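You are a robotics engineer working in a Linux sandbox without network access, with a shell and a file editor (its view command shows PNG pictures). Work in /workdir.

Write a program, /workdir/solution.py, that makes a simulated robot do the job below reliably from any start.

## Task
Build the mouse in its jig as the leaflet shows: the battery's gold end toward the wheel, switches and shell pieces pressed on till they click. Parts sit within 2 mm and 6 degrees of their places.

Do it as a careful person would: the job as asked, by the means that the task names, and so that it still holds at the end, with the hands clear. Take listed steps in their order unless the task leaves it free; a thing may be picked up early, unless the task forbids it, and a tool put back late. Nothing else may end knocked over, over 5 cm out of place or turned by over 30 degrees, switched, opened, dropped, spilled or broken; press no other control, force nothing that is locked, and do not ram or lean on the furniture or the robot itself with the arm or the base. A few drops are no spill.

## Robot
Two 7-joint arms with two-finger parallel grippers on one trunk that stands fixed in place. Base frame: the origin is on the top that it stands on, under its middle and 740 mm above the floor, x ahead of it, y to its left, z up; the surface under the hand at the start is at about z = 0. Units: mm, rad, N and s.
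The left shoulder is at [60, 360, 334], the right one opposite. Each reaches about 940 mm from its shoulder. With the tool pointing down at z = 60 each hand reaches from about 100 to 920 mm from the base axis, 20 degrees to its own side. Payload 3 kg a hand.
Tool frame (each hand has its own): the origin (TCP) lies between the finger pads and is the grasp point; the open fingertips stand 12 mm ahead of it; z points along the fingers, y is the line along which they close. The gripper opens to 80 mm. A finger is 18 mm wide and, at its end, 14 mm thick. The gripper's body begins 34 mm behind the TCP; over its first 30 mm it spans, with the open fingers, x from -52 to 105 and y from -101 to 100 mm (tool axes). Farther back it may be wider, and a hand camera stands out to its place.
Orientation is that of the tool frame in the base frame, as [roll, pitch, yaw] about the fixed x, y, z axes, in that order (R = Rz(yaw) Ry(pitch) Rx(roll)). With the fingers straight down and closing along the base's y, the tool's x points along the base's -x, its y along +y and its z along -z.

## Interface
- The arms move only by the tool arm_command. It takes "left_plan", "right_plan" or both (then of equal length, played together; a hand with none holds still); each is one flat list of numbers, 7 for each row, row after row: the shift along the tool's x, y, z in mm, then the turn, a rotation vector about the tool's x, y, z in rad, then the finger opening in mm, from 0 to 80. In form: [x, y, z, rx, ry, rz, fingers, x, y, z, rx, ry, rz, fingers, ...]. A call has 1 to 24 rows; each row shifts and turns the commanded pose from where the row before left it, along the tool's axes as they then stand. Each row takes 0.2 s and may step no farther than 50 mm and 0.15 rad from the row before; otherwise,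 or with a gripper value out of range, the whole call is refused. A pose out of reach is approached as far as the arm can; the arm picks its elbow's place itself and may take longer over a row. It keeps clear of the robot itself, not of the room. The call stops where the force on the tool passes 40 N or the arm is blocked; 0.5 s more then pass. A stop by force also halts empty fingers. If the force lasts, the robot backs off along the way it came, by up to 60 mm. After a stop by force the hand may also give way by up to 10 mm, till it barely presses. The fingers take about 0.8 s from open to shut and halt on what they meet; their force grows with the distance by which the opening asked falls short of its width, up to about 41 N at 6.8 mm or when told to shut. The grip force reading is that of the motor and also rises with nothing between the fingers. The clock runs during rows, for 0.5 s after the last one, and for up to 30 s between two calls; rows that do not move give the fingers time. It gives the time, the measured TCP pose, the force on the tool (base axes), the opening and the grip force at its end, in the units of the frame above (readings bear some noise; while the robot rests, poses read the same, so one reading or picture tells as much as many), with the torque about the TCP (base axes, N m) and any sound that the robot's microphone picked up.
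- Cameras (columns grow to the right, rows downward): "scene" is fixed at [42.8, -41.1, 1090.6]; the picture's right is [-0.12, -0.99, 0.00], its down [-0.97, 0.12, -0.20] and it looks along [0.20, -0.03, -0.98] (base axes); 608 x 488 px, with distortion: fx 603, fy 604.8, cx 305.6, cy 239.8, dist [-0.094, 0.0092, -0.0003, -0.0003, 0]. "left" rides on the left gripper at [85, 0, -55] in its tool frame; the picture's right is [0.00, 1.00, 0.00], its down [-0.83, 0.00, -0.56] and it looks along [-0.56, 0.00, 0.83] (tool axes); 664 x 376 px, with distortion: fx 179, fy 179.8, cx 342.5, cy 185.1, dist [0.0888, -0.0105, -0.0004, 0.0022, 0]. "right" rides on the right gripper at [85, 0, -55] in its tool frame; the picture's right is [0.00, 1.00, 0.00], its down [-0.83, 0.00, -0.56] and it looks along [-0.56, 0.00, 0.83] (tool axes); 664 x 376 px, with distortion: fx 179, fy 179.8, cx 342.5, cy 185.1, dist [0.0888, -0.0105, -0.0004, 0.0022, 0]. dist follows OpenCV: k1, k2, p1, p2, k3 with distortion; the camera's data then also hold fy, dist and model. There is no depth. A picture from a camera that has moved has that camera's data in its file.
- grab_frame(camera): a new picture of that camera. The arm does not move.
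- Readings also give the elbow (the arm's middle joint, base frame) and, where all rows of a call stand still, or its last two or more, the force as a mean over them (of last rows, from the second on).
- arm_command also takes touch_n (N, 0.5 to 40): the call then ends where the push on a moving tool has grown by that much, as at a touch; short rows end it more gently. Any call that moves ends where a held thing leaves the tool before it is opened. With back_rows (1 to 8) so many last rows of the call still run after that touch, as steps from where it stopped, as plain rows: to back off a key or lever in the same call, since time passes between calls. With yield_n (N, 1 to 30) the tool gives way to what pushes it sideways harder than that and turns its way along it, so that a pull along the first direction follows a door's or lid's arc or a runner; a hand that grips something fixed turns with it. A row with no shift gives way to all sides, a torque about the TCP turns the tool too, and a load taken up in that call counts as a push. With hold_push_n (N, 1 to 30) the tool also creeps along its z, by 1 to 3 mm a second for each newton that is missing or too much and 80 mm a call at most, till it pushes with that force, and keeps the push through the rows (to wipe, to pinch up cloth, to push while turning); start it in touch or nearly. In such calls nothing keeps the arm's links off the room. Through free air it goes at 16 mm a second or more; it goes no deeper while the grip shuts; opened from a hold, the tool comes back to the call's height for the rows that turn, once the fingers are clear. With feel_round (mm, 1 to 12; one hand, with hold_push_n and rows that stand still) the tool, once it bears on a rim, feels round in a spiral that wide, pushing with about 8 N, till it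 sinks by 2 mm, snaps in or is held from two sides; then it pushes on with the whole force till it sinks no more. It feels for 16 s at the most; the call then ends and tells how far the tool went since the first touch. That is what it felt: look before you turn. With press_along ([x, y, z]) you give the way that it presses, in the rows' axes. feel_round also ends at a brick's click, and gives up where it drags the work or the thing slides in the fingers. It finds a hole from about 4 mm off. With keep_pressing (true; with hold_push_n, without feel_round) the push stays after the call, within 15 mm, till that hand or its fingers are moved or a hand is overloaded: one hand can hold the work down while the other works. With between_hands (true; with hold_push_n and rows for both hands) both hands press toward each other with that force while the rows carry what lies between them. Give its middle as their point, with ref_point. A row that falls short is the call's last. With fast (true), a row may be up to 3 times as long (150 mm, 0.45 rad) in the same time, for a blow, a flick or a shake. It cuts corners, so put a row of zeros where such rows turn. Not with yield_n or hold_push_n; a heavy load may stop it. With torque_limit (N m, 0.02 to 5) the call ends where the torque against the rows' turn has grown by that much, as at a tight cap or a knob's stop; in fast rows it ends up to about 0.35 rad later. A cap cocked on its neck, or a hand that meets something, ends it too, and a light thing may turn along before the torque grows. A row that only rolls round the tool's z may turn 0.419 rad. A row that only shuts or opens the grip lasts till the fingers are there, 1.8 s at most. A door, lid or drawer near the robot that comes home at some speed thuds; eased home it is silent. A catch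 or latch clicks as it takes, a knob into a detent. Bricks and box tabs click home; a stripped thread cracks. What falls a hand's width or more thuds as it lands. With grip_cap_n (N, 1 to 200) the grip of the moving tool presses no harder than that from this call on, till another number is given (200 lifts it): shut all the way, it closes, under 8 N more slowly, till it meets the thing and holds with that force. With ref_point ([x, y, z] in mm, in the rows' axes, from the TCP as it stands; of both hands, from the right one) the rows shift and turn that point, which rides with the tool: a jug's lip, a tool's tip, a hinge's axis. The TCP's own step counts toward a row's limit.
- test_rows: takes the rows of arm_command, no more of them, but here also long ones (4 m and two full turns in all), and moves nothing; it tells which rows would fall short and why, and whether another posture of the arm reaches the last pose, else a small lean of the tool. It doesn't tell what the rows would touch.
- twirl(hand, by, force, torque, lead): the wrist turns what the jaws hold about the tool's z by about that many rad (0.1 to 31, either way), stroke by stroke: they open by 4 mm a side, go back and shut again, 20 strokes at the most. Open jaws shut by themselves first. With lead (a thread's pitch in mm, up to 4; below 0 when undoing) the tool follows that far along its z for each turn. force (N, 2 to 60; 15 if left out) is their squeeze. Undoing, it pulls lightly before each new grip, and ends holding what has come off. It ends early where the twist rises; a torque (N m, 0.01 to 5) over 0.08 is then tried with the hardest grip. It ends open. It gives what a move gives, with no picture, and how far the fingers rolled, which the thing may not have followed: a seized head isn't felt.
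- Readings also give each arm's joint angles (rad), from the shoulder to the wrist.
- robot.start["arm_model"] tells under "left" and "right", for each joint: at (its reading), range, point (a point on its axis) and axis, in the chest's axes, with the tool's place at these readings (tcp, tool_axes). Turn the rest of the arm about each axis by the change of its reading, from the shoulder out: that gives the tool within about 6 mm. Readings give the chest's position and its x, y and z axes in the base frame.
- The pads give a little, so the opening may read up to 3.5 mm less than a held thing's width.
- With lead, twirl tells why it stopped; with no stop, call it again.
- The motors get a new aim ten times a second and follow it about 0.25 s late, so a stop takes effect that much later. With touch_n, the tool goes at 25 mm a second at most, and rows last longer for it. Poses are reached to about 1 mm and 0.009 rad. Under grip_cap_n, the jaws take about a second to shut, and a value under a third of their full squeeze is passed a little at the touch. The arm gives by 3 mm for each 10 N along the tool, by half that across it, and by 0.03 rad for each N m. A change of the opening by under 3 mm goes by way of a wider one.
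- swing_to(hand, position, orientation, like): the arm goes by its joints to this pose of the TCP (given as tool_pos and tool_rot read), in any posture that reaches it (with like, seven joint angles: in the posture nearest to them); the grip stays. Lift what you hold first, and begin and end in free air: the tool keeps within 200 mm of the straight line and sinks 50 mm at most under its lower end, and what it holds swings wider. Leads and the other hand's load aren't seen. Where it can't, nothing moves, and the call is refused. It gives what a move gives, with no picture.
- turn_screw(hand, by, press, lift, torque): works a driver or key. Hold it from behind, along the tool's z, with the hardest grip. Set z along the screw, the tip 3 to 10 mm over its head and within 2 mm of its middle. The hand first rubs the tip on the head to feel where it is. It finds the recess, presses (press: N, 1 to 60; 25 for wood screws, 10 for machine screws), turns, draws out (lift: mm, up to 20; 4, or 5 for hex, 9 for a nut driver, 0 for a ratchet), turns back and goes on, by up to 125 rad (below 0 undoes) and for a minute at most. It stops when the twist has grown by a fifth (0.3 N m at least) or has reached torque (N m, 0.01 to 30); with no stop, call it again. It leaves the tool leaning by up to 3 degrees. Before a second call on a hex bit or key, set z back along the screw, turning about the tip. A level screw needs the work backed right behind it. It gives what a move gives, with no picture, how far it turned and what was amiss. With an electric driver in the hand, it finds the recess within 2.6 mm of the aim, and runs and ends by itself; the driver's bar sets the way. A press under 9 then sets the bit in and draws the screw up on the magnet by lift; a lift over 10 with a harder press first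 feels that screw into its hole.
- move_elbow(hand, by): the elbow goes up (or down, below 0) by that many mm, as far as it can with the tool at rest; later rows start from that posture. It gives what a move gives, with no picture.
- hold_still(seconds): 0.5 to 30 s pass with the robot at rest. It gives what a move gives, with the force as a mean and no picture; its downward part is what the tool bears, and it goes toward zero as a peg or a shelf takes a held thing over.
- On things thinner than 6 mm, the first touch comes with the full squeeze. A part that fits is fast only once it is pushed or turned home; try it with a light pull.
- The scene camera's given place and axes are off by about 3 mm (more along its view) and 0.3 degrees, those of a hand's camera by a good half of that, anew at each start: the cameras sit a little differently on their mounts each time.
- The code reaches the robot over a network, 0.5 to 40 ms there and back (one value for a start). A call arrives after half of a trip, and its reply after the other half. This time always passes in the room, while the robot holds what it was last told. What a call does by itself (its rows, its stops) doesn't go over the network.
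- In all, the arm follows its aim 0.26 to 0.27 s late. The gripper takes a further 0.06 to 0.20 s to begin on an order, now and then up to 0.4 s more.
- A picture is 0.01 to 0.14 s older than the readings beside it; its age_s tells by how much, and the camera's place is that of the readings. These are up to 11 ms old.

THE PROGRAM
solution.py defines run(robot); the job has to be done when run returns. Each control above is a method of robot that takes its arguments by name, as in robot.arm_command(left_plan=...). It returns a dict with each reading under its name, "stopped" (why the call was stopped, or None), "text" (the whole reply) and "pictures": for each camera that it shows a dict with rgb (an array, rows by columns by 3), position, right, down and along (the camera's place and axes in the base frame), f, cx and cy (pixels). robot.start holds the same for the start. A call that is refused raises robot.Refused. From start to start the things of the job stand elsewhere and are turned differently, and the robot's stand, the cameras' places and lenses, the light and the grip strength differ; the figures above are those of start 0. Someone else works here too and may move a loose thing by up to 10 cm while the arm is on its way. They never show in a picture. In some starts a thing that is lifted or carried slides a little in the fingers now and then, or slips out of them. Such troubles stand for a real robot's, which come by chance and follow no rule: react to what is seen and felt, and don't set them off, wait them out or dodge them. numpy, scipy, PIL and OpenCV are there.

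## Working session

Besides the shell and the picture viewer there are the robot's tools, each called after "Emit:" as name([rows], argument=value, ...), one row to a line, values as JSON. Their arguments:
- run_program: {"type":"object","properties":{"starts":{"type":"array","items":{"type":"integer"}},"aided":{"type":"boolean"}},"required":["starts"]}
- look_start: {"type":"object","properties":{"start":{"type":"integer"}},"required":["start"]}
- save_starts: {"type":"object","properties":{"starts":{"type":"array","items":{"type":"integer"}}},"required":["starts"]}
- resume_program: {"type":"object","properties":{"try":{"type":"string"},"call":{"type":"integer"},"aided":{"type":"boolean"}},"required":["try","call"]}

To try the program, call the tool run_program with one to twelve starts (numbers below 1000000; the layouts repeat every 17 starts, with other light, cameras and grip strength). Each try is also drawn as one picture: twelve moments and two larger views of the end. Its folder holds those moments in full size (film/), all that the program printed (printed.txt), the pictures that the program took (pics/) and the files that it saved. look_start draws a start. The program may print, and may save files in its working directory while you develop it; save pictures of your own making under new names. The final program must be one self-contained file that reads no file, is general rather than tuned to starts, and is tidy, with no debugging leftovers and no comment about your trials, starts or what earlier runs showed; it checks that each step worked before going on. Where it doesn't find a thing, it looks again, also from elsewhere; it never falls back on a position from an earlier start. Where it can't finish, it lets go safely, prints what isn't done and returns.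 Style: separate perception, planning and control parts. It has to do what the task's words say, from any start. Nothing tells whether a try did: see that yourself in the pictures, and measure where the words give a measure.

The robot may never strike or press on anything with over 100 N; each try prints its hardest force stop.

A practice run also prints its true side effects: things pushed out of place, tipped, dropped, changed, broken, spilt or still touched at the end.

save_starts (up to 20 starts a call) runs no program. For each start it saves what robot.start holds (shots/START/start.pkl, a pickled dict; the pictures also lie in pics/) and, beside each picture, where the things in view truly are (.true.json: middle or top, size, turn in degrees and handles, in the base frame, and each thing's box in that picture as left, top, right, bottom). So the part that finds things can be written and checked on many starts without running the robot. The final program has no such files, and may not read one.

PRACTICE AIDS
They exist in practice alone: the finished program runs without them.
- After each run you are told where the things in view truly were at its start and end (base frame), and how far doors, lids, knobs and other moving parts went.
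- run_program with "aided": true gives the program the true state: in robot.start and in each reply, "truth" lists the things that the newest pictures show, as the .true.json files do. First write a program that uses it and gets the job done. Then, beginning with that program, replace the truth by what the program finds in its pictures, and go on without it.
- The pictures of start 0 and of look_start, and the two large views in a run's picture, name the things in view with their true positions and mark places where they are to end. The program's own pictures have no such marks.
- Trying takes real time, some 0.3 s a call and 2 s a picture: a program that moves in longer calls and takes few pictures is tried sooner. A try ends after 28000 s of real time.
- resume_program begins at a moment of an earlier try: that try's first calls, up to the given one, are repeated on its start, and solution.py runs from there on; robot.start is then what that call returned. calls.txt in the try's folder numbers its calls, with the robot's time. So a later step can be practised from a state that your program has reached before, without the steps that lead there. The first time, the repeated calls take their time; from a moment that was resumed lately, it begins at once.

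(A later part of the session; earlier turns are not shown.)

```bash
cd /workdir && cat ed.py hs.py ot.sh t25.py t23.py; cat drv.py lib.py
```

```text
def sub(p,*pairs):
    import glob
    p=p if p.endswith('.py') else glob.glob(f'/workdir/src/{p}*')[0]
    s=open(p).read()
    for a,b in zip(pairs[::2],pairs[1::2]):
        if isinstance(a,tuple):
            i=s.index(a[0]); j=s.index(a[1],i) if a[1] else len(s); s=s[:i]+b+s[j:]
        else:
            assert a in s,(p,a); s=s.replace(a,b)
    open(p,'w').write(s)
from drv import *
import glob,collections
for pat in sys.argv[1:]:
  for d in sorted(glob.glob(f'/workdir/runs/{pat}*')):
    run=d.split('/')[-1]
    if not os.path.exists(d+'/log.pkl'): continue
    print(run,' '.join(f'{i}:{r["heard"]}' for i,(n,kw,r,t) in enumerate(read_log(run),1) if r.get('heard')))
#!/bin/bash
# ot.sh RUN from to : lines of out.txt between step headers with call numbers in [from,to)
awk -v a=$2 -v b=$3 '/^[0-9]+ /{n=$1} n>=a && n<b' runs/$1/out.txt | sed "/^Traceback/,\$d" | grep -v REFUSED | sed -E 's/\[[0-9]+s cpu [0-9]+s\]//; s/ +/ /g; s/\[ /[/g; s/ \]/]/g; s/array//g' | cut -c1-170
from drv import *
for run in ('038_start84','038_start83'):
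  import glob
  n=max(int(f.split('_')[-1][:-4]) for f in glob.glob(f'runs/{run}/state_*'))
  b=offline(run,n,n); b.bench.loose=[]
  for last in (2,3,8,9,10,11,12):
    b.bench.fitted={s:Find(s.kind,b.bench.goal(s)) for s in STEPS[:last]}; o=f'{last}:'
    for i in dict.fromkeys([last]+[j for j in (8,9) if j<last]):
        a=b.planner.pressing(STEPS[i]); T=a and inverse(b.bench.base)@a.path[-1]
        o+=f'  {i} '+(f'{T[:3,3].round(1)} y{T[:2,1].round(1)} z{T[2,2]:.1f} c{a.cost:.1f}' if a else '-')
    print(o)
"""finger-nose and button-nose gaps at the poke and at the release"""
from drv import *
import glob,re
num=lambda s:np.array(list(map(float,re.findall(r'-?\d+\.?\d*',s))))
fine=NOSE.shape.skin
for d in sorted(glob.glob('runs/03[458]_*')+glob.glob('runs/039_*')+glob.glob('runs/04*')):
    run=d[5:]
    if not os.path.exists(d+'/calls.txt') or not os.path.exists(d+'/out.txt'): continue
    L=read_log(run); n0=len(open(d+'/calls.txt').readlines())-len(L); name=None
    for l in open(d+'/out.txt'):
        m=re.match(r'(\d+) ([a-z ]+?)  \[',l)
        if m: name=m[2]; st=pickle.load(open(f'{d}/state_{m[1]}.pkl','rb'))
        if l.startswith('  hover') and 'button' in name:
            v=num(l); n=int(v[0]); h=l.split()[2]; g=pose(turn(np.radians(v[4:7])),v[1:4]); o=f'{run} {name[0]} {h[0]} {v[1:4].round()} z{g[:3,2].round(2)}'
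            K=LEFT_BUTTON if name[0]=='l' else RIGHT_BUTTON
            for c,kw,r,t in L[n:n+12]:
                if c!='arm_command': continue
                T=inverse(st['base'])@pose(Rotation.from_euler('xyz',r[h+'_tool_rot']).as_matrix(),r[h+'_tool_pos']); w=r[h+'_grip_width']
                if T[2,3]>60: break
                gap=gaps_to_points(T[None],np.array([w]),fine,True)[0]; b=cKDTree(fine).query(apply(T@inverse(g),K.shape.skin))[0].min()
                o+=f' | w{w:.0f} f{gap:.1f} b{b:.1f} z{T[2,3]:.1f} {r.get("heard") or ""}'
            print(o)
"""dev driver"""
from lib import *
import lib, traceback
def restore(b,run,call):
    s=pickle.load(open(f'/workdir/runs/{run}/state_{call}.pkl','rb')); F=lambda k:k and Find(KINDS[k[0]],*k[1:])
    b.bench.set_jig(s['jig']); b.bench.base=s.get('base',s['jig']); b.bench.loose=[F(k) for k in s['loose']]; b.bench.fitted={STEPS[i]:F(k) for i,k in s['fitted'].items()}
    for a,v in zip(b.arms,s['arms']): a.camera.error,a.camera.bias,a.aim,a.opening=v[:4]; a.held=F(v[4])
    b.scout.last_seen=b.bench.jig[:3,3]
def from_truth(b,truth):
    w=np.array([t for t in truth if 'wheel' in t['name']][0]['centre'])-(5,85,14)
    b.bench.set_jig(pose(MR,w))
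    for t in truth:
        if t['name'] in TRUE:
            k=TRUE[t['name']]; c=np.array(t['centre']); up=min(k.rests+k.shape.rests,key=lambda u:abs(u[2]-np.cos(np.radians(t.get('tilt',0))))) if k is not BATTERY else Z
            b.bench.loose.append(Find(k,lying(k,up,0,np.r_[c[:2],b.bench.level(c)]) if k is not WHEEL else b.bench.jig@WHEEL_STAND))
def true_of(b,kind):
    return [(apply(inverse(b.bench.jig),t['centre']).round(1),t['yaw'],t.get('tilt')) for t in lib.LOG.last.get('truth') or [] if TRUE.get(t['name']) is kind]
class Fake:
    Refused=RuntimeError
    def __init__(s,run,call):
        s.start=pickle.load(open(f'/workdir/runs/{run}/start.pkl','rb'))
        L=read_log(run); n0=len(open(f'/workdir/runs/{run}/calls.txt').readlines())-len(L)
        for n,kw,r,t in L[:call-n0]: s.start.update(r)
def offline(run,call,state):
    b=Builder(Fake(run,call)); restore(b,run,state); return b
"""dev: loads all src parts into one namespace"""
import os
for _v in('OMP_NUM_THREADS','OPENBLAS_NUM_THREADS'): os.environ[_v]='1'
import glob as _g, pickle, time, sys
for _f in sorted(_g.glob('/workdir/src/*.py')):
    exec(compile(open(_f).read(),_f,'exec'),globals())
np.set_printoptions(precision=2,suppress=True,linewidth=170)
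from mont import mont
MR=turn(-Z*np.pi/2)
LOG=None
class Logged:
    """wraps the robot, logs all calls"""
    def __init__(s,robot):
        global LOG; LOG=s
        s._r=robot; s.start=robot.start; s.Refused=robot.Refused; s.n=0; s.truth={}; s.f=open('log.pkl','wb'); s.t0=time.time(); s.fits=0
        pickle.dump({k:v for k,v in s.start.items() if k!='pictures'},open('start.pkl','wb'))
    setbacks=0
    def setback(s):
        s.setbacks+=1
        if s.setbacks>13: raise KeyError("dev setbacks")
        return ''
    def __getattr__(s,name):
        def f(**kw):
            t=time.time()
            if s.n>1400 or t-s.t0>7000: raise KeyError("dev limit")
            try: r=getattr(s._r,name)(**kw)
            except s.Refused as e:
                print('  REFUSED',s.n,name,*[np.array(kw[k]) for k in('hand','position') if k in kw]); raise
            s.n+=1
            pickle.dump((name,kw,{k:v for k,v in r.items() if k!='pictures'},time.time()-t),s.f); s.f.flush()
            s.last=r
            return r
        return f
def read_log(run):
    f=open(f'/workdir/runs/{run}/log.pkl','rb'); o=[]
    try:
        while 1: o.append(pickle.load(f))
    except EOFError: return o
def overlay(v,shape,T,px=360,g=.7,edges=True):
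    k=px/v.size; im=cv2.resize((255*(np.clip(v.rgb,0,255)/255)**g).astype(np.uint8)[...,::-1],(px,px),interpolation=cv2.INTER_CUBIC).copy()
    if edges:
        o=v.outline(shape,T,max(.5,5/k/v.scale))
        for p in (o.pixels+.5)*k-.5: cv2.circle(im,tuple(np.int32(p*16)),8,(0,255,255),-1,cv2.LINE_AA,4)
    return im
def make_arms(robot):
    rd=dict(robot.start)
    room=Room([np.array(rd['arm_model'][h]['point'][0])+rd['chest position'] for h in('left','right')])
    L,R=[Arm(robot,h,rd,room,Ear()) for h in('left','right')]; L.other=R; R.other=L
    return L,R,room
TRUE={'sensor lens':LENS,'mouse circuit board':CIRCUIT,'red microswitch':SWITCH,'scroll wheel':WHEEL,'mouse battery':BATTERY,'steel weight':WEIGHT,'orange speed key':KEY,'nose strip':NOSE,'left mouse button':LEFT_BUTTON,'right mouse button':RIGHT_BUTTON,'teal palm cover':COVER}
def pstr(T): return f'{T[:3,3].round(2)} {np.degrees(turn_vector(T[:3,:3])).round(1)}'
def dstr(a,b,p=np.zeros(3)): return f'{(apply(a,p)-apply(b,p)).round(2)} {np.degrees(difference(a,b)[1]).round(1)}'
def pack(p):
    q=Picture.__new__(Picture); q.__dict__.update(p.__dict__); q.rgb=cv2.imencode('.png',p.rgb.astype(np.uint8))[1]; q.open=None; return q
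def unpack(q):
    q.rgb=cv2.imdecode(q.rgb,1).astype(np.float32); q.open=np.ones(q.rgb.shape[:2],np.float32); return q
_best_fit=best_fit; _views_of=views_of; LASTV=None; TAG=['']
def views_of(*a,**k):
    global LASTV; LASTV=(a,k); return _views_of(*a,**k)
def best_fit(kind,views,*a,**k):
    f=_best_fit(kind,views,*a,**k); f.views=None
    if kind is BASE: return f
    global TILES
    TILES=[overlay(v,kind.shape,f.pose,300) for v in views]
    cv2.putText(TILES[0],f'{LOG.n if LOG else 0} {TAG[0]} {kind.name} e{f.evidence:.0f} q{f.quality:.2f}',(2,14),0,.45,(255,255,255))
    if LOG:
        LOG.fits+=1; os.makedirs('fit',exist_ok=True); mont(TILES,len(TILES),f'fit/{LOG.n:04d}_{LOG.fits:03d}.jpg')
    return f
_picture=HandCamera.picture
def _pic(self,data):
    p=_picture(self,data); p.call=data.get('call')
    if LOG and p.call:
        os.makedirs('cam',exist_ok=True); pickle.dump((p.pose,data['side'],data['widths'],{k:v[1] for k,v in data['hands'].items()},{k:v for k,v in data.items() if k not in('rgb','hands')}),open(f'cam/{p.call}.pkl','wb'))
    return p
HandCamera.picture=_pic
_shot=Arm.shot
def _sh(self):
    d=_shot(self); d.update(call=LOG.n,side=self.side,widths={a.side:a.width for a in(self,self.other)}); return d
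Arm.shot=_sh
@functools.cache
def pic_files(run):
    calls=[int(l.split()[0]) for l in open(f'/workdir/runs/{run}/calls.txt') if 'grab_frame' in l]
    files=sorted((f for f in _g.glob(f'/workdir/runs/{run}/pics/*.png') if '/000_' not in f),key=lambda f:int(f.split('/')[-1].split('_')[0]))
    return dict(zip(calls[::-1],files[::-1]))
def load_pic(run,call):
    T,side,w,h,d=pickle.load(open(f'/workdir/runs/{run}/cam/{call}.pkl','rb'))
    d['rgb']=cv2.imread(pic_files(run)[call])[...,::-1]; d['hands']={k:(w[k],h[k]) for k in h}
    p=Picture(d,T); p.call=call; p.data=d; return p

def dump(b):
    K=lambda f:f and (KINDS.index(f.kind),f.pose,f.evidence,f.quality,f.sure)
    pickle.dump(dict(jig=b.bench.jig,base=b.bench.base,loose=[K(f) for f in b.bench.loose],fitted={STEPS.index(s):K(f) for s,f in b.bench.fitted.items()},arms=[(a.camera.error,a.camera.bias,a.aim,a.opening,K(a.held)) for a in b.arms]),open(f'state_{LOG.n}.pkl','wb')); return ''
def clock(): return f'[{time.time()-LOG.t0:.0f}s cpu {time.process_time():.0f}s {__import__("resource").getrusage(0).ru_maxrss>>10}M]'

def truly(f):
    T=[t for t in LOG.last.get('truth') or [] if TRUE.get(t['name']) is f.kind]
    if not T: return ''
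    t=min(T,key=lambda t:np.linalg.norm(t['centre']-f.centre)); return f"true {(t['centre']-f.centre).round(1)} yaw {t['yaw']} tilt {t.get('tilt')}"
```

```bash
cd /workdir && for r in 039_start110 039_start94; do echo == $r; awk '/left button/{f=1} f' runs/$r/out.txt | cut -c1-190 | head -32; done
```

```text
== 039_start110
  examined 95 [ 429. -240.   25.] 1209 2 False ('left button', array([ 419.9, -236.5,   19.5]), 0.88)
  examined 95 [ 429. -240.   25.] 44 2 False ('weight', array([ 423.8, -217.1,   18.6]), 1.09)
  examined 101 [ 409. -114.   17.] 193 2 False ('lens', array([ 408.1, -112.9,   19.8]), 1.04)
  examined 107 [200. -27.  16.] 21 2 False None
  examined 116 [426. 196.  16.] 93 2 False ('switch', array([426. , 196. ,  16.9]), 1.01)
  examined 122 [ 251. -169.   17.] 99 2 False ('weight', array([ 244.9, -168.2,   18.5]), 1.1)
  examined 128 [376.  90.  16.] 44 2 False ('switch', array([377.1,  88. ,  16.6]), 0.97)
128 lens  [982s cpu 276s 1068M]
  again 0.96 0.32 cost 2.1
  grasp left [-0.14  0.19  0.04] [ 0.1  0.1 -0. ] width 3.8 of 4.8 [ 0.4 -0.2  0.1] 0
  held 1 [0.05 0.07 0.11] [-0.1  0.   0.2] 14 0.44 3.8
  hover 139 left [ 0.13 -0.   23.64] [  -0. -180.   -0.]
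  held 1 [0.08 0.17 0.03] [-0.2 -0.   0.2] 11 0.35 3.8
   poke [-0.46  0.11 -0.15] 0 0 3.8
  base 149 [-0.21  0.07 -0.02] [-0.   0.  -0.1] 1.79 placed [ 0.12  0.16 -0.28] [-0.5  0.3 -0.1] 1.12 true [-0.4 -0.2  0.2] yaw -90.0 tilt 0
149 circuit board  [1011s cpu 279s 1068M]
  again 0.69 0.23 cost 1.7
  grasp left [ 0.31 -0.41 -0.13] [ 0.  -0.  -0.1] width 9.5 of 10.0 [-0.3 -0.5  0.2] 0
  held 1 [-0.36 -0.11 -0.02] [ 0.9  0.4 -0.5] 197 1.18 9.5
  hover 160 left [ 0.47 34.   23.47] [   0. -180.   -0.]
  held 1 [ 0.13 -0.1  -0.07] [ 1.   0.4 -0.3] 198 1.15 9.5
   poke [-0.35  0.89 -0.3 ] 0 0 9.5
  base 170 [-0.07  0.52 -0.02] [-0.   0.   0.1] 1.83 placed [-0.13  0.46  0.03] [-0.  -0.1 -0.2] 1.32 true [ 0.3  0.6 -0.5] yaw -90.0 tilt 0
170 switch  [1045s cpu 283s 1068M]
  again 0.72 0.3 cost 0.6
  grasp right [ 0.5  -0.04 -0.28] [0.  0.1 0.2] width 12.9 of 13.9 [0.2 0.2 0.3] 0
  laid 182 [419.  16.  16.] [-1.25  0.76 -2.14] [ 0.1 -0.2  0. ] [-0.11  0.01  0.99]
  examined 189 [419.  16.  16.] 104 2 False ('switch', array([418.8,  15.7,  16.8]), 1.06)
  again 0.96 0.16 cost 3.2
  grasp right [ 0.34 -0.08 -0.48] [ 0.  -0.1 -0. ] width 11.5 of 12.7 [ 0.5 -0.8 -0.2] 0
  held 1 [-0.22  0.08 -0.21] [ 0.   0.2 -0. ] 28 0.93 11.5
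  hover 200 right [-5.87  0.01 15.72] [-180.     0.    -0.3]
== 039_start94
  examined 101 [ 340. -192.   25.] 1088 2 False ('left button', array([ 359.1, -188. ,   19.9]), 1.11)
  examined 107 [ 224. -154.   17.] 96 2 False ('weight', array([ 221. , -147.1,   18.5]), 1.14)
  examined 113 [ 218. -257.   17.] 390 2 False ('right button', array([ 203.8, -270.6,   19.9]), 1.06)
  examined 119 [345. 256.  16.] 80 2 False ('switch', array([345. , 256. ,  16.5]), 1.0)
  examined 135 [423. -82.  16.] 98 2 False ('weight', array([421. , -81. ,  18.2]), 1.1)
135 lens  [947s cpu 155s 867M]
  again 0.83 0.04 cost 2.2
  grasp right [-0.11  0.26  0.46] [ 0.2  0.  -0.1] width 4.0 of 4.8 [-0.3  1.   0.3] 0
  held 1 [-0.17  0.22 -0.12] [-0.   0.4  0.2] 19 0.57 4.0
  hover 148 right [ 0.31 -0.   24.06] [  -0.  -179.4   -0. ]
  held 1 [-0.13  0.17 -0.15] [-0.1  0.4  0.1] 12 0.35 4.0
   poke [-0.05  0.2  -0.66] 0 0 4.0
  base 158 [ 0.  -0.3 -0. ] [-0.  0.  0.] 1.89 placed [-0.11  0.1  -0.37] [0.5 0.1 0.3] 1.04 true [ 0.  -0.   0.3] yaw -90.0 tilt 0
158 circuit board  [978s cpu 158s 867M]
  again 0.71 0.1 cost 0.8
  grasp right [-0.02 -0.16 -0.36] [ 0.2  0.2 -0.1] width 13.9 of 14.3 [-1.  0.  0.] 0
  held 1 [0.21 0.18 0.6 ] [-0.2  0.3 -0. ] 182 1.21 13.8
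  hover 169 right [ 0.   34.19 19.64] [127.2 127.2  -0.3]
  held 1 [0.52 0.14 0.66] [ 0.4 -0.7 -0.1] 188 1.25 13.8
   poke [-0.03 -0.56  0.84] 0 0 13.8
  base 179 [ 0.13 -1.18 -0.01] [-0.  -0.  -0.1] 1.75 placed [ 0.34 -0.05 -0.07] [-0.1 -0.  -0.5] 1.36 true [ 0.5 -0.4 -0.4] yaw -91.0 tilt 0
179 switch  [1016s cpu 162s 867M]
  again 0.94 0.25 cost 3.2
  grasp right [-0.24  0.15 -0.22] [ 0.1  0.  -0.1] width 11.8 of 12.7 [ 0.4  0.  -0.4] 0
  held 1 [-0.17  0.12 -0.14] [-0.  -0.2  0.1] 30 0.92 11.8
  hover 190 right [-5.63 -0.   15.98] [180.    0.   -0.6]
  held 1 [-0.11  0.11 -0.11] [ 0.1  0.  -0. ] 19 0.7 11.8
   poke [ 0.35  0.11 -0.46] 1 0 11.8
  base 201 [ 0.19 -0.98 -0.01] [-0.   0.  -0.5] 1.65 placed [-0.83  0.43  1.5 ] [16.7  4.5 -1. ] 0.92 true [-0.6  0.1 -1.9] yaw 90.0 tilt 0
201 switch  [1049s cpu 166s 867M]
  again 0.85 0.16 cost 3.3
  grasp left [-0.15 -0.23 -0.16] [-0.1  0.  -0.1] width 11.7 of 12.7 [0.8 0.2 0.3] 0
```

```bash
cd /workdir && for r in 039_start110 039_start94; do echo == $r; awk '/^[0-9]+ left button/{f=1} f' runs/$r/out.txt | cut -c1-170 | head -18; done; ./ot.sh 039_start94 201 240; python t23.py 2>&1 | grep -E "^039" | cut -c1-250
```

```text
== 039_start110
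547 left button  [1866s cpu 353s 1068M]
  again 1.06 1.16 cost 4.3
  grasp left [-0.14  0.32  0.37] [-0.2  0.1  0.1] width 9.2 of 10.0 [ 0.6  1.3 -0.5] 0
  held 3 [1.31 0.24 1.59] [ 6.2 -5.7  2. ] 96 0.82 9.2
  held 2 [ 0.15 -0.03 -0.18] [-0.4 -0.1 -0.4] 99 0.89 9.2
  REFUSED 577 swing_to right [405.73  29.93 115.52]
  grasp right [ 0.57 -0.93  0.58] [-0.  -0.1 -0.1] width 54.1 of 56.0 [ 0.  -0.4  0.4] 0
  held 3 [-0.04 -0.23  0.18] [0.2 0.3 0.4] 127 0.87 54.1
  hover 597 right [-26.5   34.4   17.24] [155.9 -30.4  63.9]
  held 1 [ 0.14  0.09 -0.2 ] [ 0.3 -2.2  0.5] 102 1.08 54.0
   poke [0.05 0.42 9.81] 8 5 54.0
   poke [-0.17 -0.07  9.69] 8 5 54.0
   poke [0.3  0.07 6.64] 8 5 54.0
  base 612 [-0.17 -1.05 -0.05] [ 0.   0.  -0.5] 1.68 placed [0.68 1.03 3.92] [ 0.8 -0.1 -0. ] 0.81 true [-0.6  0.1 -2.8] yaw -91.0 tilt 2
   press nose strip 616 [0.03 1.81 0.82] [-0.1  0.2 -0.1] {'snaps': 9, 'pops': 5} [-0.05 55.4  39.1 ] [ 0.  0. -1.]
   press left button 621 [0.16 0.51 1.32] [-0.1  0.1  0. ] {'snaps': 9, 'pops': 5} [-27.09  24.93  45.61] [ 0.  0. -1.]
  base 627 [ 0.18 -0.46 -0.05] [ 0.   0.  -0.9] 1.68 placed [0.3  0.46 2.25] [ 2.4 -0.1 -0.3] 0.88 true [ 0.2  0.3 -2.1] yaw -91.0 tilt 0
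   press left button 631 [0.54 0.75 1.22] [-0.  -0.   0.2] {'snaps': 9, 'pops': 5} [-27.16  24.88  45.61] [ 0.  0. -1.]
== 039_start94
482 left button  [1691s cpu 217s 867M]
  review 487 [-0.28  0.02  0.22] [ 0.1 -0.2  0. ] 0.94
  again 1.11 0.23 cost 4.4
  grasp left [-0.35 -0.03 -0.09] [0.  0.2 0.2] width 8.9 of 10.0 [ 0.4 -0.3  0.3] 0
  held 3 [-0.32  0.32  0.36] [-1.   0.5  0.5] 112 0.98 8.8
  held 2 [ 0.23 -0.2   0.88] [ 0.9  0.4 -0.6] 131 1.08 8.8
  grasp right [ 0.14 -0.18 -0.17] [ 0.1 -0.   0. ] width 54.0 of 56.0 [-0.1 -0.1  0. ] 0
  held 3 [ 0.14 -0.26  0.59] [0.3 1.3 0.5] 126 0.86 54.0
  hover 540 right [-21.06  32.16  21.95] [165.8 -32.2  42.2]
  held 1 [ 0.22 -0.15  0.14] [-1.8 -3.3  0.9] 116 1.05 53.5
   poke [0.11 1.23 7.92] 4 1 53.5
  base 551 [ 0.35 -0.49 -0.03] [-0.  0. -1.] 1.69 placed [0.91 1.23 4.42] [2.1 0.3 0.7] 0.68 true [-0.6  0.4 -4.3] yaw -91.0 tilt 2
   press nose strip 555 [0.61 0.08 0.52] [-0.  -0.  -0.1] {'snaps': 5, 'pops': 1} [ 5.9  55.5  38.81] [-0.  0. -1.]
   press left button 560 [-0.33  0.1   1.32] [ 0.   0.1 -0.1] {'snaps': 6, 'pops': 1} [-27.18  24.87  45.61] [-0.  0. -1.]
  base 566 [ 0.53 -0.15 -0.04] [-0.   0.  -0.9] 1.68 placed [0.19 0.26 3.3 ] [5.4 0.2 0.9] 0.76 true [ 0.   0.8 -3.1] yaw -90.0 tilt 0
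   press left button 570 [0.85 0.56 1.53] [ 0.1  0.  -0.2] {'snaps': 6, 'pops': 1} [-27.16  24.88  45.61] [-0.  0. -1.]
  base 576 [ 0.98 -0.3  -0.05] [-0.   0.  -0.1] 1.7 placed [0.01 0.47 2.98] [5.3 0.3 0.3] 0.77 true [ 0.2  0.6 -2.8] yaw -90.0 tilt 0
!! 576 it does not sit in its place 
201 switch [1049s cpu 166s 867M]
 again 0.85 0.16 cost 3.3
 grasp left [-0.15 -0.23 -0.16] [-0.1 0. -0.1] width 11.7 of 12.7 [0.8 0.2 0.3] 0
 held 1 [0.01 0.06 0.11] [0.1 -0.3 -0.] 27 0.87 11.7
 hover 213 left [5. 0. 16.03] [-0. 178.6 0.]
 held 1 [0.08 0.1 0.16] [0.1 0. 0.] 22 0.71 11.7
!! 215 the left arm stopped in a swing: stopped (left hand): the force on the tool passed its limit at 40 N (the readings are from after the stop); the commanded pose is 
216 switch [1076s cpu 169s 867M]
 held 3 [0.27 0.16 -0.25] [0.1 -1.3 0.] 26 1.05 11.7
 hover 232 left [5.53 -0.18 15.66] [-0.1 179.8 0.2]
 held 1 [0.19 0.09 0.28] [0.1 0.1 0.] 22 0.7 11.7
 poke [0.27 0.6 -0.16] 2 0 11.7
 base 242 [0.55 -0.09 0.] [-0. -0. -0.2] 1.53 placed [0.44 -0.31 -0.01] [0.4 -0.8 -0.] 1.05 true [-0.4 -0.2 -0.4] yaw 89.0 tilt 0
039_start110 l r [-26.  34.  17.] z[ 0.65 -0.27 -0.71] | w54 f4.7 b2.2 z28.7  | w54 f4.3 b1.9 z28.6  | w54 f2.7 b1.0 z25.6  | w59 f4.4 b1.4 z25.4 
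039_start110 l r [-21.  32.  25.] z[ 0.46 -0.15 -0.87] | w53 f10.1 b5.2 z41.0  | w58 f10.9 b4.3 z40.9 
039_start130 l r [-23.  33.  22.] z[ 0.19 -0.09 -0.98] | w54 f3.5 b2.0 z33.3  | w54 f0.9 b0.9 z29.7  | w59 f3.0 b0.9 z29.7 
039_start130 r l [24. 34. 23.] z[-0.13 -0.09 -0.99] | w54 f3.3 b1.8 z34.4  | w54 f1.5 b2.0 z31.1  | w59 f3.5 b2.0 z31.1 
039_start94 l r [-21.  32.  22.] z[ 0.44 -0.19 -0.88] | w54 f3.4 b2.1 z31.3 pop | w59 f5.2 b1.5 z31.3 
```

```bash
cd /workdir && ./ot.sh 039_start102 270 600 | head -60; cat lg.py; python lg.py 039_start94 211 218
```

```text
331 battery [1388s cpu 236s 747M]
 again 0.92 0.16 cost 1.4
 grasp left [-0.3 -0.17 1.6] [-0.2 0.2 0.1] width 0.0 of 48.6 [-2.1 -0.7 3.1] 0
!! 340 the fingers missed it 
340 battery [1428s cpu 249s 782M]
 review 345 [1.92 -0.51 0.05] [0.1 0. -1.2] 0.29
 examined 354 [338. -319. 19.] 142 2 False ('speed key', ([334.7, -324.7, 16.1]), 1.05)
 examined 362 [361. 39. 25.] 440 3 True ('left button', ([357.3, 37.9, 23.2]), 0.9)
 examined 371 [306. 122. 16.] 70 3 True None
 examined 380 [326. -81. 17.] 374 3 True ('nose strip', ([317.5, -93.6, 18.6]), 0.74)
 examined 380 [326. -81. 17.] 124 3 True ('nose strip', ([317.2, -72.2, 15.2]), 0.77)
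 examined 380 [326. -81. 17.] 16 3 False None
 examined 386 [383. -129. 17.] 93 2 False ('weight', ([377.5, -124. , 18.6]), 1.02)
 examined 395 [288. 63. 17.] 163 3 True None
 examined 401 [250. -173. 16.] 27 2 False None
 examined 410 [274. -237. 16.] 59 3 True None
 examined 419 [300. -116. 16.] 64 3 True None
 examined 425 [211. 98. 16.] 70 2 False ('weight', ([208.7, 100.1, 15.7]), 1.02)
 examined 431 [344. -192. 17.] 95 2 False ('weight', ([342.3, -194.2, 18.2]), 0.76)
 examined 440 [274. 4. 17.] 109 3 True None
 examined 449 [274. -298. 16.] 50 3 True None
 examined 455 [284. -381. 17.] 91 2 False ('nose strip', ([281.1, -381.7, 16.]), 0.83)
 examined 461 [333. 12. 16.] 59 2 False ('weight', ([327.1, 13.6, 18.6]), 1.26)
 examined 470 [309. 160. 16.] 55 3 True None
 examined 480 [212. 53. 16.] 60 2 False ('weight', ([208.2, 55.6, 17.9]), 0.94)
 examined 489 [298. -54. 16.] 53 3 True None
 examined 561 [214. -172. 16.] 24 2 False None
 examined 570 [302. -116. 16.] 47 3 True None
from drv import *
import glob
run=glob.glob(f'/workdir/runs/{sys.argv[1]}*')[0].split('/')[-1]; a,b=int(sys.argv[2]),int(sys.argv[3])
L=read_log(run); n0=len(open(f'runs/{run}/calls.txt').readlines())-len(L)
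for i,(n,kw,r,t) in enumerate(L,n0+1):
    if a<=i<=b and n!='grab_frame':
        h=kw.get('hand') or ('left' if 'left_plan' in kw else 'right'); R=Rotation.from_euler('xyz',r[h+'_tool_rot']).as_matrix()
        f=lambda v,d=1:'('+' '.join(f'{x:.{d}f}' for x in v)+')'
        print(i,n[:3],h[0],'%.0fs'%r['time'],f(r[h+'_tool_pos']),'z'+f(R[:,2],2),'y'+f(R[:,1],2),'F'+f(r[h+'_contact_force'],0),'w',r[h+'_grip_width'],f(r[h+'_joint angles']) if len(sys.argv)>4 else '',(r['stopped'] or '')[20:70],r.get('heard') or '')
212 swi l 414s (335.7 -53.2 110.1) z(-0.00 -0.02 -1.00) y(1.00 -0.01 -0.00) F(0 1 1) w 11.7   
213 arm l 416s (337.3 -51.5 52.2) z(-0.00 -0.02 -1.00) y(1.00 -0.02 -0.00) F(-0 2 7) w 11.7   
215 swi l 417s (338.3 -52.5 51.9) z(-0.00 -0.02 -1.00) y(1.00 -0.02 -0.00) F(0 -0 -0) w 11.7   the force on the tool passed its limit at 40 N (t 
216 arm l 419s (338.1 -52.1 109.5) z(-0.00 -0.02 -1.00) y(1.00 -0.02 -0.00) F(-1 -0 -1) w 11.7   
218 swi l 424s (434.3 57.4 159.0) z(0.04 -0.86 -0.51) y(-0.99 -0.09 0.08) F(0 0 -1) w 11.7   
```

```bash
cd /workdir && ./ot.sh 039_start102 220 332 | head -60; python lg.py 039_start94 205 233 j; python lg.py 039_start102 331 341; cat t9.py
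```

```text
236 wheel [1159s cpu 213s 747M]
 review 242 [0.55 -0.03 0.07] [0. 0. -0.2] 0.96
 again 0.37 0.17 cost 1.7
 grasp left [0.33 0.26 0.32] [0.1 -0. -0.] width 6.4 of 7.2 [0.4 0.4 0.5] 0
 held 1 [0.1 -0.06 0.14] [0. -0. -0.3] 27 1.04 6.3
 hover 253 left [-0. 0.33 17.42] [-127.3 -127.3 -0.]
 held 1 [0.06 0.04 0.07] [0.4 -0. -0.4] 25 0.97 6.3
 poke [-0.6 -0.2 0.38] 2 0 6.3
 base 263 [0.39 -0.03 -0.02] [-0. -0. -0.1] 1.67 placed [-1.62 -0.41 -0.21] [-0. 6.4 -0.9] 0.91 true [-0.4 -1.1 0.6] yaw -89.0 tilt 18
 base 269 [0.37 -0.04 -0.02] [0. -0. -0.1] 1.6 placed [-1.28 -0.28 -0.1] [-0. 4. 2.4] 0.93 true [-0.5 -0.7 0.5] yaw -89.0 tilt 18
 still wheel 0.94 [-0.07 -0.09 -0.03] [-0.2 0.1 -1.2]
269 battery [1229s cpu 220s 747M]
 again 0.96 0.17 cost 2.3
 grasp left [-0.2 0.07 0.03] [-0. -0. -0.1] width 13.2 of 14.0 [-0.1 -0.3 0.2] 0
 held 1 [0.21 -0.05 0.39] [0. 0.8 -0.7] 100 0.89 13.2
 hover 281 left [0. 0.15 9.63] [-127.2 -127.2 -0.2]
 held 1 [0.46 -0.04 0.24] [0. 0.9 -0.7] 107 0.95 13.2
 poke [0.17 0.57 5.58] 2 0 13.2
 base 291 [0.6 0.12 -0.02] [0. -0. 0.] 1.58 placed [-0.18 0.77 3.02] [6.9 0. 0.] 0.93 true [-0.5 0.5 -0.6] yaw -88.0 tilt 13
 base 297 [0.7 0.22 -0.01] [0. -0. 0.1] 1.4 placed [-0.31 0.66 3.03] [7. -0. -0.] 1.04 true [-0.5 0.5 -0.6] yaw -88.0 tilt 13
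 press battery 302 [-0.15 -0.23 3.91] [-0. -0.1 -0.] {'snaps': 2, 'pops': 0} [0. -25.1 28.6] [0. -0. -1.]
 base 308 [0.6 -0.04 -0.02] [0. -0. 0.] 1.59 placed [-0.21 0.56 2.94] [6.1 0. 0.] 0.93 true [-0.2 -0.6 -0.5] yaw -88.0 tilt 13
 base 314 [0.62 -0.07 -0.01] [0. -0. 0.] 1.51 placed [-0.3 0.7 3.09] [6.8 -0. -0.] 1.0 true [-0.3 -0.6 -0.7] yaw -88.0 tilt 13
 press battery 318 [-0.27 0.08 3.81] [0.1 0.1 -0.2] {'snaps': 2, 'pops': 0} [-0. -25.1 28.6] [0. -0. -1.]
 base 324 [0.65 -0.04 -0.02] [0. -0. 0.1] 1.57 placed [-0.33 0.56 2.91] [7. -0. 0.] 0.93 true [-0.2 0.4 -0.5] yaw -88.0 tilt 13
 base 330 [0.64 -0.01 -0.04] [-0. -0. 0.2] 1.49 placed [-0.45 0.54 2.88] [6.7 0. -0.1] 0.99 true [-0.2 0.3 -0.4] yaw -88.0 tilt 13
!! 330 it does not sit in its place 
331 battery [1388s cpu 236s 747M]
 again 0.92 0.16 cost 1.4
 grasp left [-0.3 -0.17 1.6] [-0.2 0.2 0.1] width 0.0 of 48.6 [-2.1 -0.7 3.1] 0
!! 340 the fingers missed it 
206 arm l 405s (314.0 -133.2 42.8) z(0.00 -0.00 -1.00) y(-0.59 0.80 -0.00) F(0 0 -1) w 20.8 (1.3 0.5 -0.2 2.2 0.3 0.4 1.6)  
207 swi l 406s (313.1 -134.4 39.8) z(0.00 -0.00 -1.00) y(-0.59 0.80 -0.00) F(0 0 -1) w 20.8 (1.3 0.6 -0.2 2.2 0.3 0.4 1.6)  
208 swi l 407s (313.3 -134.9 28.1) z(-0.00 -0.00 -1.00) y(-0.60 0.80 -0.00) F(-0 -0 0) w 20.8 (1.3 0.6 -0.2 2.2 0.3 0.4 1.5)  
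209 arm l 408s (313.3 -134.8 28.1) z(-0.00 -0.00 -1.00) y(-0.59 0.80 -0.00) F(1 0 0) w 11.7 (1.3 0.6 -0.2 2.2 0.3 0.4 1.5)  
210 arm l 410s (299.7 -134.9 110.2) z(0.00 -0.00 -1.00) y(-0.59 0.80 -0.00) F(0 0 -1) w 11.7 (1.4 0.4 -0.3 2.2 0.2 0.6 1.6)  
212 swi l 414s (335.7 -53.2 110.1) z(-0.00 -0.02 -1.00) y(1.00 -0.01 -0.00) F(0 1 1) w 11.7 (0.9 0.2 0.0 2.4 0.0 0.5 -0.6)  
213 arm l 416s (337.3 -51.5 52.2) z(-0.00 -0.02 -1.00) y(1.00 -0.02 -0.00) F(-0 2 7) w 11.7 (0.9 0.4 0.0 2.4 -0.0 0.3 -0.6)  
215 swi l 417s (338.3 -52.5 51.9) z(-0.00 -0.02 -1.00) y(1.00 -0.02 -0.00) F(0 -0 -0) w 11.7 (0.9 0.4 0.0 2.4 -0.0 0.3 -0.6)  the force on the tool passed its limit at 40 N (t 
216 arm l 419s (338.1 -52.1 109.5) z(-0.00 -0.02 -1.00) y(1.00 -0.02 -0.00) F(-1 -0 -1) w 11.7 (0.9 0.2 0.1 2.4 0.0 0.5 -0.6)  
218 swi l 424s (434.3 57.4 159.0) z(0.04 -0.86 -0.51) y(-0.99 -0.09 0.08) F(0 0 -1) w 11.7 (0.5 0.1 0.0 2.6 1.8 0.9 0.6)  
219 swi r 427s (515.7 -47.4 182.9) z(-0.20 0.69 -0.70) y(0.08 0.72 0.69) F(0 0 1) w 16.9 (0.5 0.3 -0.0 2.2 1.1 0.9 -0.4)  
220 arm r 428s (501.0 10.4 126.0) z(-0.20 0.69 -0.70) y(0.08 0.72 0.69) F(-0 0 -0) w 16.9 (0.5 0.4 0.0 2.2 1.2 0.8 -0.5)  
222 arm r 430s (516.7 -47.0 182.0) z(-0.20 0.69 -0.70) y(0.08 0.72 0.69) F(-0 -0 0) w 16.9 (0.4 0.3 -0.0 2.2 1.1 0.9 -0.4)  
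223 swi r 433s (379.6 -470.0 470.2) z(0.00 -0.00 -1.00) y(0.00 1.00 -0.00) F(-0 0 0) w 16.9 (-0.3 -0.7 -0.0 2.4 -0.0 1.5 -0.3)  
224 swi l 436s (365.2 65.6 158.4) z(-0.22 -0.94 -0.26) y(-0.63 0.34 -0.70) F(0 -0 -0) w 11.7 (0.4 0.2 -0.0 2.6 1.6 1.3 -0.5)  
225 swi r 438s (434.1 -29.6 206.8) z(-0.34 0.52 -0.78) y(0.68 0.71 0.17) F(0 -0 0) w 16.9 (0.5 0.1 0.1 2.3 0.9 0.9 0.6)  
226 arm r 439s (408.1 10.7 143.0) z(-0.34 0.52 -0.78) y(0.68 0.71 0.18) F(-0 0 0) w 16.9 (0.5 0.2 0.1 2.3 1.0 0.8 0.6)  
228 arm r 441s (434.1 -30.5 206.0) z(-0.34 0.52 -0.78) y(0.69 0.71 0.18) F(-0 0 -1) w 16.9 (0.5 0.1 0.1 2.3 0.9 0.9 0.6)  
229 swi r 443s (379.3 -470.3 470.1) z(0.00 0.00 -1.00) y(0.00 1.00 0.00) F(-0 0 0) w 16.9 (-0.3 -0.7 -0.0 2.4 -0.0 1.5 -0.3)  
230 swi l 446s (357.2 -2.5 124.7) z(-0.26 -0.06 -0.96) y(0.85 0.45 -0.26) F(-0 1 -0) w 11.7 (1.0 0.2 -0.2 2.4 0.4 0.7 -0.6)  
231 swi l 447s (335.1 -53.9 110.0) z(0.00 -0.01 -1.00) y(1.00 -0.01 0.00) F(-0 -0 -0) w 11.7 (1.2 0.3 -0.2 2.4 0.1 0.5 -0.7)  
232 arm l 449s (336.1 -53.4 49.8) z(0.00 -0.00 -1.00) y(1.00 -0.02 0.00) F(-1 0 0) w 11.7 (1.2 0.4 -0.1 2.4 0.2 0.3 -0.7)  
from drv import *
import glob
run=sys.argv[1]; a,b=map(int,sys.argv[2:4])
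C=sorted(int(f.split('/')[-1][:-4]) for f in glob.glob(f'runs/{run}/cam/*')); T=[]
for c in [c for c in C if a<=c<=b]:
    p=load_pic(run,c); im=np.uint8(p.rgb[:330,30:630,::-1]).copy(); cv2.putText(im,f"{c} {p.data['side']}",(3,15),0,.5,(0,0,255)); T.append(im)
mont(T[:6],2,'v/a.jpg')Traceback (most recent call last):
  File "/workdir/lg.py", line 4, in <module>
    L=read_log(run); n0=len(open(f'runs/{run}/calls.txt').readlines())-len(L)
                            ~~~~^^^^^^^^^^^^^^^^^^^^^^^^^
FileNotFoundError: [Errno 2] No such file or directory: 'runs/039_start102/calls.txt'
```

```bash
cd /workdir && cat src/40_kin.py
```

```text
# =============================================================================
# PLANNING: postures of the arms and ways between them
# =============================================================================

HAND_BALLS = np.array([(0, y, -66, 40) for y in (-72, -36, 0, 36, 72)]
                      + [(85, 0, -55, 24), (50, 0, -70, 15), (-38, 0, -58, 25), (0, -40, -15, 22), (0, 40, -15, 22),
                         (0, 0, -125, 58), (0, 0, -175, 55), (0, 0, -215, 55)], float)
WRIST_BALLS = 3
EASY_RANGE = np.array([(-2.2, 2.2), (-1.1, 1.6), (-1.25, 1.25), (0.6, 3), (-2.5, 2.5), (-0.35, 3), (-4, 4)])
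LOOSE_TOP = 48.0
COLUMN_BERTH = 94.0


class Kinematics:
    """One arm as a chain of joints; all methods take many postures at once."""

    def __init__(self, model, chest):
        self.rest = np.array(model["at"])
        self.low, self.high = np.clip(np.array(model["range"]) + (0.04, -0.04), *EASY_RANGE.T[..., None]).T
        self.points = np.array(model["point"]) + chest
        self.axes = unit(model["axis"])
        self.tool = pose(np.array(model["tool_axes"]).T, np.array(model["tcp"]) + chest)
        self.cross = np.array([np.cross(np.eye(3), a) for a in self.axes])
        self.shoulder = self.points[0]
        self.radii = np.r_[HAND_BALLS[:, 3], 72, 62, 62, 80, 72, 68, 68]

    def forward(self, joints):
        """Tool poses, and the points and directions of the joints' axes."""
        joints = np.atleast_2d(joints)
        frame = np.tile(np.eye(4), (len(joints), 1, 1))
        points, axes = [], []
        for i, angle in enumerate((joints - self.rest).T):
            points.append(frame[:, :3, :3] @ self.points[i] + frame[:, :3, 3])
            axes.append(frame[:, :3, :3] @ self.axes[i])
            step = np.tile(np.eye(4), (len(joints), 1, 1))
            angle, k = angle[:, None, None], self.cross[i]
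            step[:, :3, :3] += np.sin(angle) * k + (1 - np.cos(angle)) * (k @ k)
            step[:, :3, 3] = self.points[i] - step[:, :3, :3] @ self.points[i]
            frame = frame @ step
        return frame @ self.tool, np.stack(points, 1), np.stack(axes, 1)

    def margin(self, joints):
        return np.minimum(joints - self.low, self.high - joints)

    def solve(self, targets, seeds, rounds=45, relax=True):
        """Joint angles for the target poses, and which of them are reached."""
        joints = np.array(seeds, float)
        targets = np.broadcast_to(targets, (len(joints), 4, 4))
        for step in range(rounds + 1):
            tool, points, axes = self.forward(joints)
            miss = np.c_[(targets[:, :3, 3] - tool[:, :3, 3]) / 300,
                         turn_vector(targets[:, :3, :3] @ tool[:, :3, :3].transpose(0, 2, 1))]
            if step == rounds:
                break
            jacobian = np.concatenate([np.cross(axes, tool[:, None, :3, 3] - points) / 300, axes], 2)
            ease = np.clip(self.margin(joints) / 0.25, 0.08, 1)[..., None] * jacobian
            undo = ease @ np.linalg.inv(jacobian.transpose(0, 2, 1) @ ease + 3e-4 * np.eye(6))
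            drift = np.zeros_like(joints)
            if relax and step < rounds - 8:
                drift = 0.25 * (np.exp((self.low - joints) / 0.25) - np.exp((joints - self.high) / 0.25))
                drift[:, 2] -= 0.04 * joints[:, 2]
            rest = miss - np.einsum("nj,njk->nk", drift, jacobian)
            change = drift + np.einsum("njk,nk->nj", undo, rest)
            change *= np.minimum(1, 0.45 / np.maximum(np.abs(change).max(1, keepdims=True), 1e-9))
            joints = np.clip(joints + change, self.low + 0.02, self.high - 0.02)
        return joints, np.linalg.norm(miss, axis=1) < 1.5e-3

    def seeds(self, target):
        """Postures with the elbow up from which to look for a way to the target."""
        reach = target[:3, 3] - 200 * target[:3, 2] - self.shoulder
        bearing = np.arctan2(reach[1], reach[0]) * self.axes[0, 2]
        return np.array([(bearing, -0.2, 0, 2.4, forearm, 0.9, roll)
                         for forearm, roll in ((0, -2.7), (0, -0.8), (0, 1.1), (1.5, -2.2), (1.5, 0.6),
                                               (-1.5, -2.2), (-1.5, 0.6))])

    def balls(self, joints):
        """Centres of balls that cover the hand, the wrist, the forearm and the upper arm."""
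        tool, points, _ = self.forward(joints)
        hand = apply_each(tool, HAND_BALLS[:, :3])
        shoulder, upper, elbow, wrist = (points[:, i] for i in (1, 2, 3, 4))
        links = [wrist, 0.7 * wrist + 0.3 * elbow, 0.35 * wrist + 0.65 * elbow, elbow,
                 0.85 * upper + 0.15 * shoulder, 0.55 * upper + 0.45 * shoulder, 0.25 * upper + 0.75 * shoulder]
        return np.concatenate([hand, np.stack(links, 1)], 1)

    def strain(self, joints):
        return np.exp(-self.margin(joints) / 0.15).sum(-1) + 0.3 * np.abs(joints[..., 2]) + 0.08 * joints[..., 4] ** 2


class Room:
    """What stands fixed: the walls, the rack, the trunk, the arms' feet and the leaflet behind the work board."""

    def __init__(self, shoulders):
        self.shoulders = shoulders
        self.leaflet_foot = None

    def distance(self, points):
        drum = np.maximum(np.hypot(points[..., 0], points[..., 1]) - 55, points[..., 2] - 95)
        gaps = [drum, box_distance(points, (-110, -28, 86), (82, 28, 116)),
                segment_distance(points, (0, 0, 110), (-230, 0, 900)) - 28]
        if self.leaflet_foot is None:
            gaps.append(np.maximum(points[..., 2] - LEAFLET_TOP, 450 - points[..., 0]))
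        else:
            x, y, z = np.moveaxis(apply(inverse(self.leaflet_foot), points), -1, 0)
            gaps += [np.maximum.reduce([0.566 * z - 0.824 * x, z - LEAFLET_TOP, np.abs(y) - 265]), 190 - x, 635 - np.abs(y)]
        for shoulder in self.shoulders:
            x, y, z = np.moveaxis(points - shoulder * (1, 1, 0), -1, 0)
            y, taper = np.abs(y), 0.2 * np.clip(z - 14, 0, 170)
            foot = np.maximum.reduce([y - 95 + taper, 0.66 * x + 0.75 * y - 76 + taper / 2, x - 72, -160 - x, z - 145])
            gaps += [foot - 2, segment_distance(points, shoulder * (1, 1, 0), shoulder) - COLUMN_BERTH]
        return np.minimum.reduce(gaps)


class Reach:
    """Chooses postures for an arm, and ways between postures, that touch nothing."""

    def __init__(self, kinematics, room):
        self.kin, self.room = kinematics, room
        self.random = np.random.default_rng(0)
        self.refused = []

    def fixed_gap(self, balls, hand):
        """The least gap that an arm's balls, or the first of them, leave to the room and to the other arm's column.

        With `hand`, the hand too must stay clear of the room and above all loose parts.
        """
        number = np.arange(balls.shape[1])
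        radii, in_hand, top = self.kin.radii[number], number < len(HAND_BALLS) - WRIST_BALLS, self.kin.shoulder * (1, -1, 1)
        column = segment_distance(balls, top * (1, 1, 0), top) - np.where(in_hand, 96, 146)
        room = np.where((hand | ~in_hand) & (number < len(self.kin.radii) - 2), self.room.distance(balls), np.inf)
        ground = np.where(hand | (number >= len(HAND_BALLS) - 1), balls[..., 2] - LOOSE_TOP, np.inf)
        return (np.minimum.reduce([column, room, ground]) - radii).min(1)

    def clearance(self, joints, others=None, hand=True):
        """The least gap to what is fixed and to the other arm's balls."""
        balls, first = self.kin.balls(joints), 0 if hand else len(HAND_BALLS) - WRIST_BALLS
        gap = self.fixed_gap(balls, hand)
        if others is not None:
            between = np.linalg.norm(balls[:, :, None] - others, axis=-1) - self.kin.radii[:, None] - self.kin.radii
            gap = np.minimum(gap, between[:, first:].min((1, 2)))
        return gap

    def awkwardness(self, tools):
        """A quick guess at the cost of tool poses; infinite for most of those that the arm cannot take."""
        balls = apply_each(tools, HAND_BALLS[:, :3])
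        folded = ramp(np.linalg.norm(balls[:, -1] - self.kin.shoulder, axis=1), 310, 200)
        return np.where((self.fixed_gap(balls, False) > 3) & (folded < 1), 2 * folded, np.inf)

    def postures(self, chains, others=None, near=None):
        """For each chain of nearby tool poses, the easiest postures along it and their strain (inf: none)."""
        chains = np.array(chains)
        seeds = np.array([self.kin.seeds(chain[0]) for chain in chains])
        count = seeds.shape[1]
        joints, track, cost = seeds.reshape(-1, 7), [], 0
        for i in range(chains.shape[1]):
            joints, reached = self.kin.solve(np.repeat(chains[:, i], count, 0), joints, 12 if i else 45, relax=not i)
            gap = self.clearance(joints, others, hand=False)
            fine = reached & (gap > 3)
            if i:
                fine &= np.abs(joints - track[-1]).max(1) < 1.0
            cost = np.maximum(cost, np.where(fine, self.kin.strain(joints) + np.exp(-np.maximum(gap, 0) / 15), np.inf))
            track.append(joints)
        for refused in self.refused:
            cost = cost + 4 * np.exp(-np.square(np.stack(track) - refused) @ (2, 2, 2, 2, 1, 1, 0.2)).max(0)
        if near is not None:
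            cost = cost + 0.02 * np.abs(joints - near).sum(1)
        best = cost.reshape(-1, count).argmin(1) + count * np.arange(len(chains))
        return np.stack(track, 1)[best], cost[best]

    def way_is_free(self, a, b, others):
        share = np.linspace(0, 1, 25)
        joints = a + share[:, None] * (b - a)
        gaps = self.clearance(joints, others)
        needed = np.minimum(20, np.minimum(gaps[0] + 40 * share, gaps[-1] + 40 * (1 - share)) - 3)
        tool = self.kin.forward(joints)[0][:, :3, 3]
        return bool((gaps >= needed).all() and tool[:, 2].min() > 0.88 * min(tool[0, 2], tool[-1, 2])
                    and segment_distance(tool, tool[0], tool[-1] + 1e-3).max() < 170)

    def way(self, a, b, others):
        """Postures to swing through on a short free way, ending with b, or None."""
        if self.way_is_free(a, b, others):
            return [b]
        spread = np.linspace(0.03, 0.7, 400)[:, None]
        vias = a + self.random.uniform(0.1, 0.9, spread.shape) * (b - a) + self.random.normal(0, spread, (len(spread), 7))
        vias[:, 1] -= self.random.uniform(0, 0.6, len(vias))
        vias = np.clip(vias, self.kin.low + 0.1, self.kin.high - 0.1)
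        vias = vias[self.clearance(vias, others) > 20]
        tools = self.kin.forward(np.r_[[a, b], vias])[0][:, :3, 3]
        detours = sum(np.linalg.norm(tools[2:] - tools[i], axis=1) + 60 * np.abs(vias - end).max(1) for i, end in enumerate((a, b)))
        ends = [], []
        for via in vias[np.argsort(detours + tools[2:, 2])]:
            free = self.way_is_free(a, via, others), self.way_is_free(via, b, others)
            if all(free):
                return [via, b]
            if any(free):
                ends[free[1]].append(via)
        for first, second in itertools.product(ends[0][:40:3], ends[1][:40:3]):
            if self.way_is_free(first, second, others):
                return [first, second, b]
        return None
```

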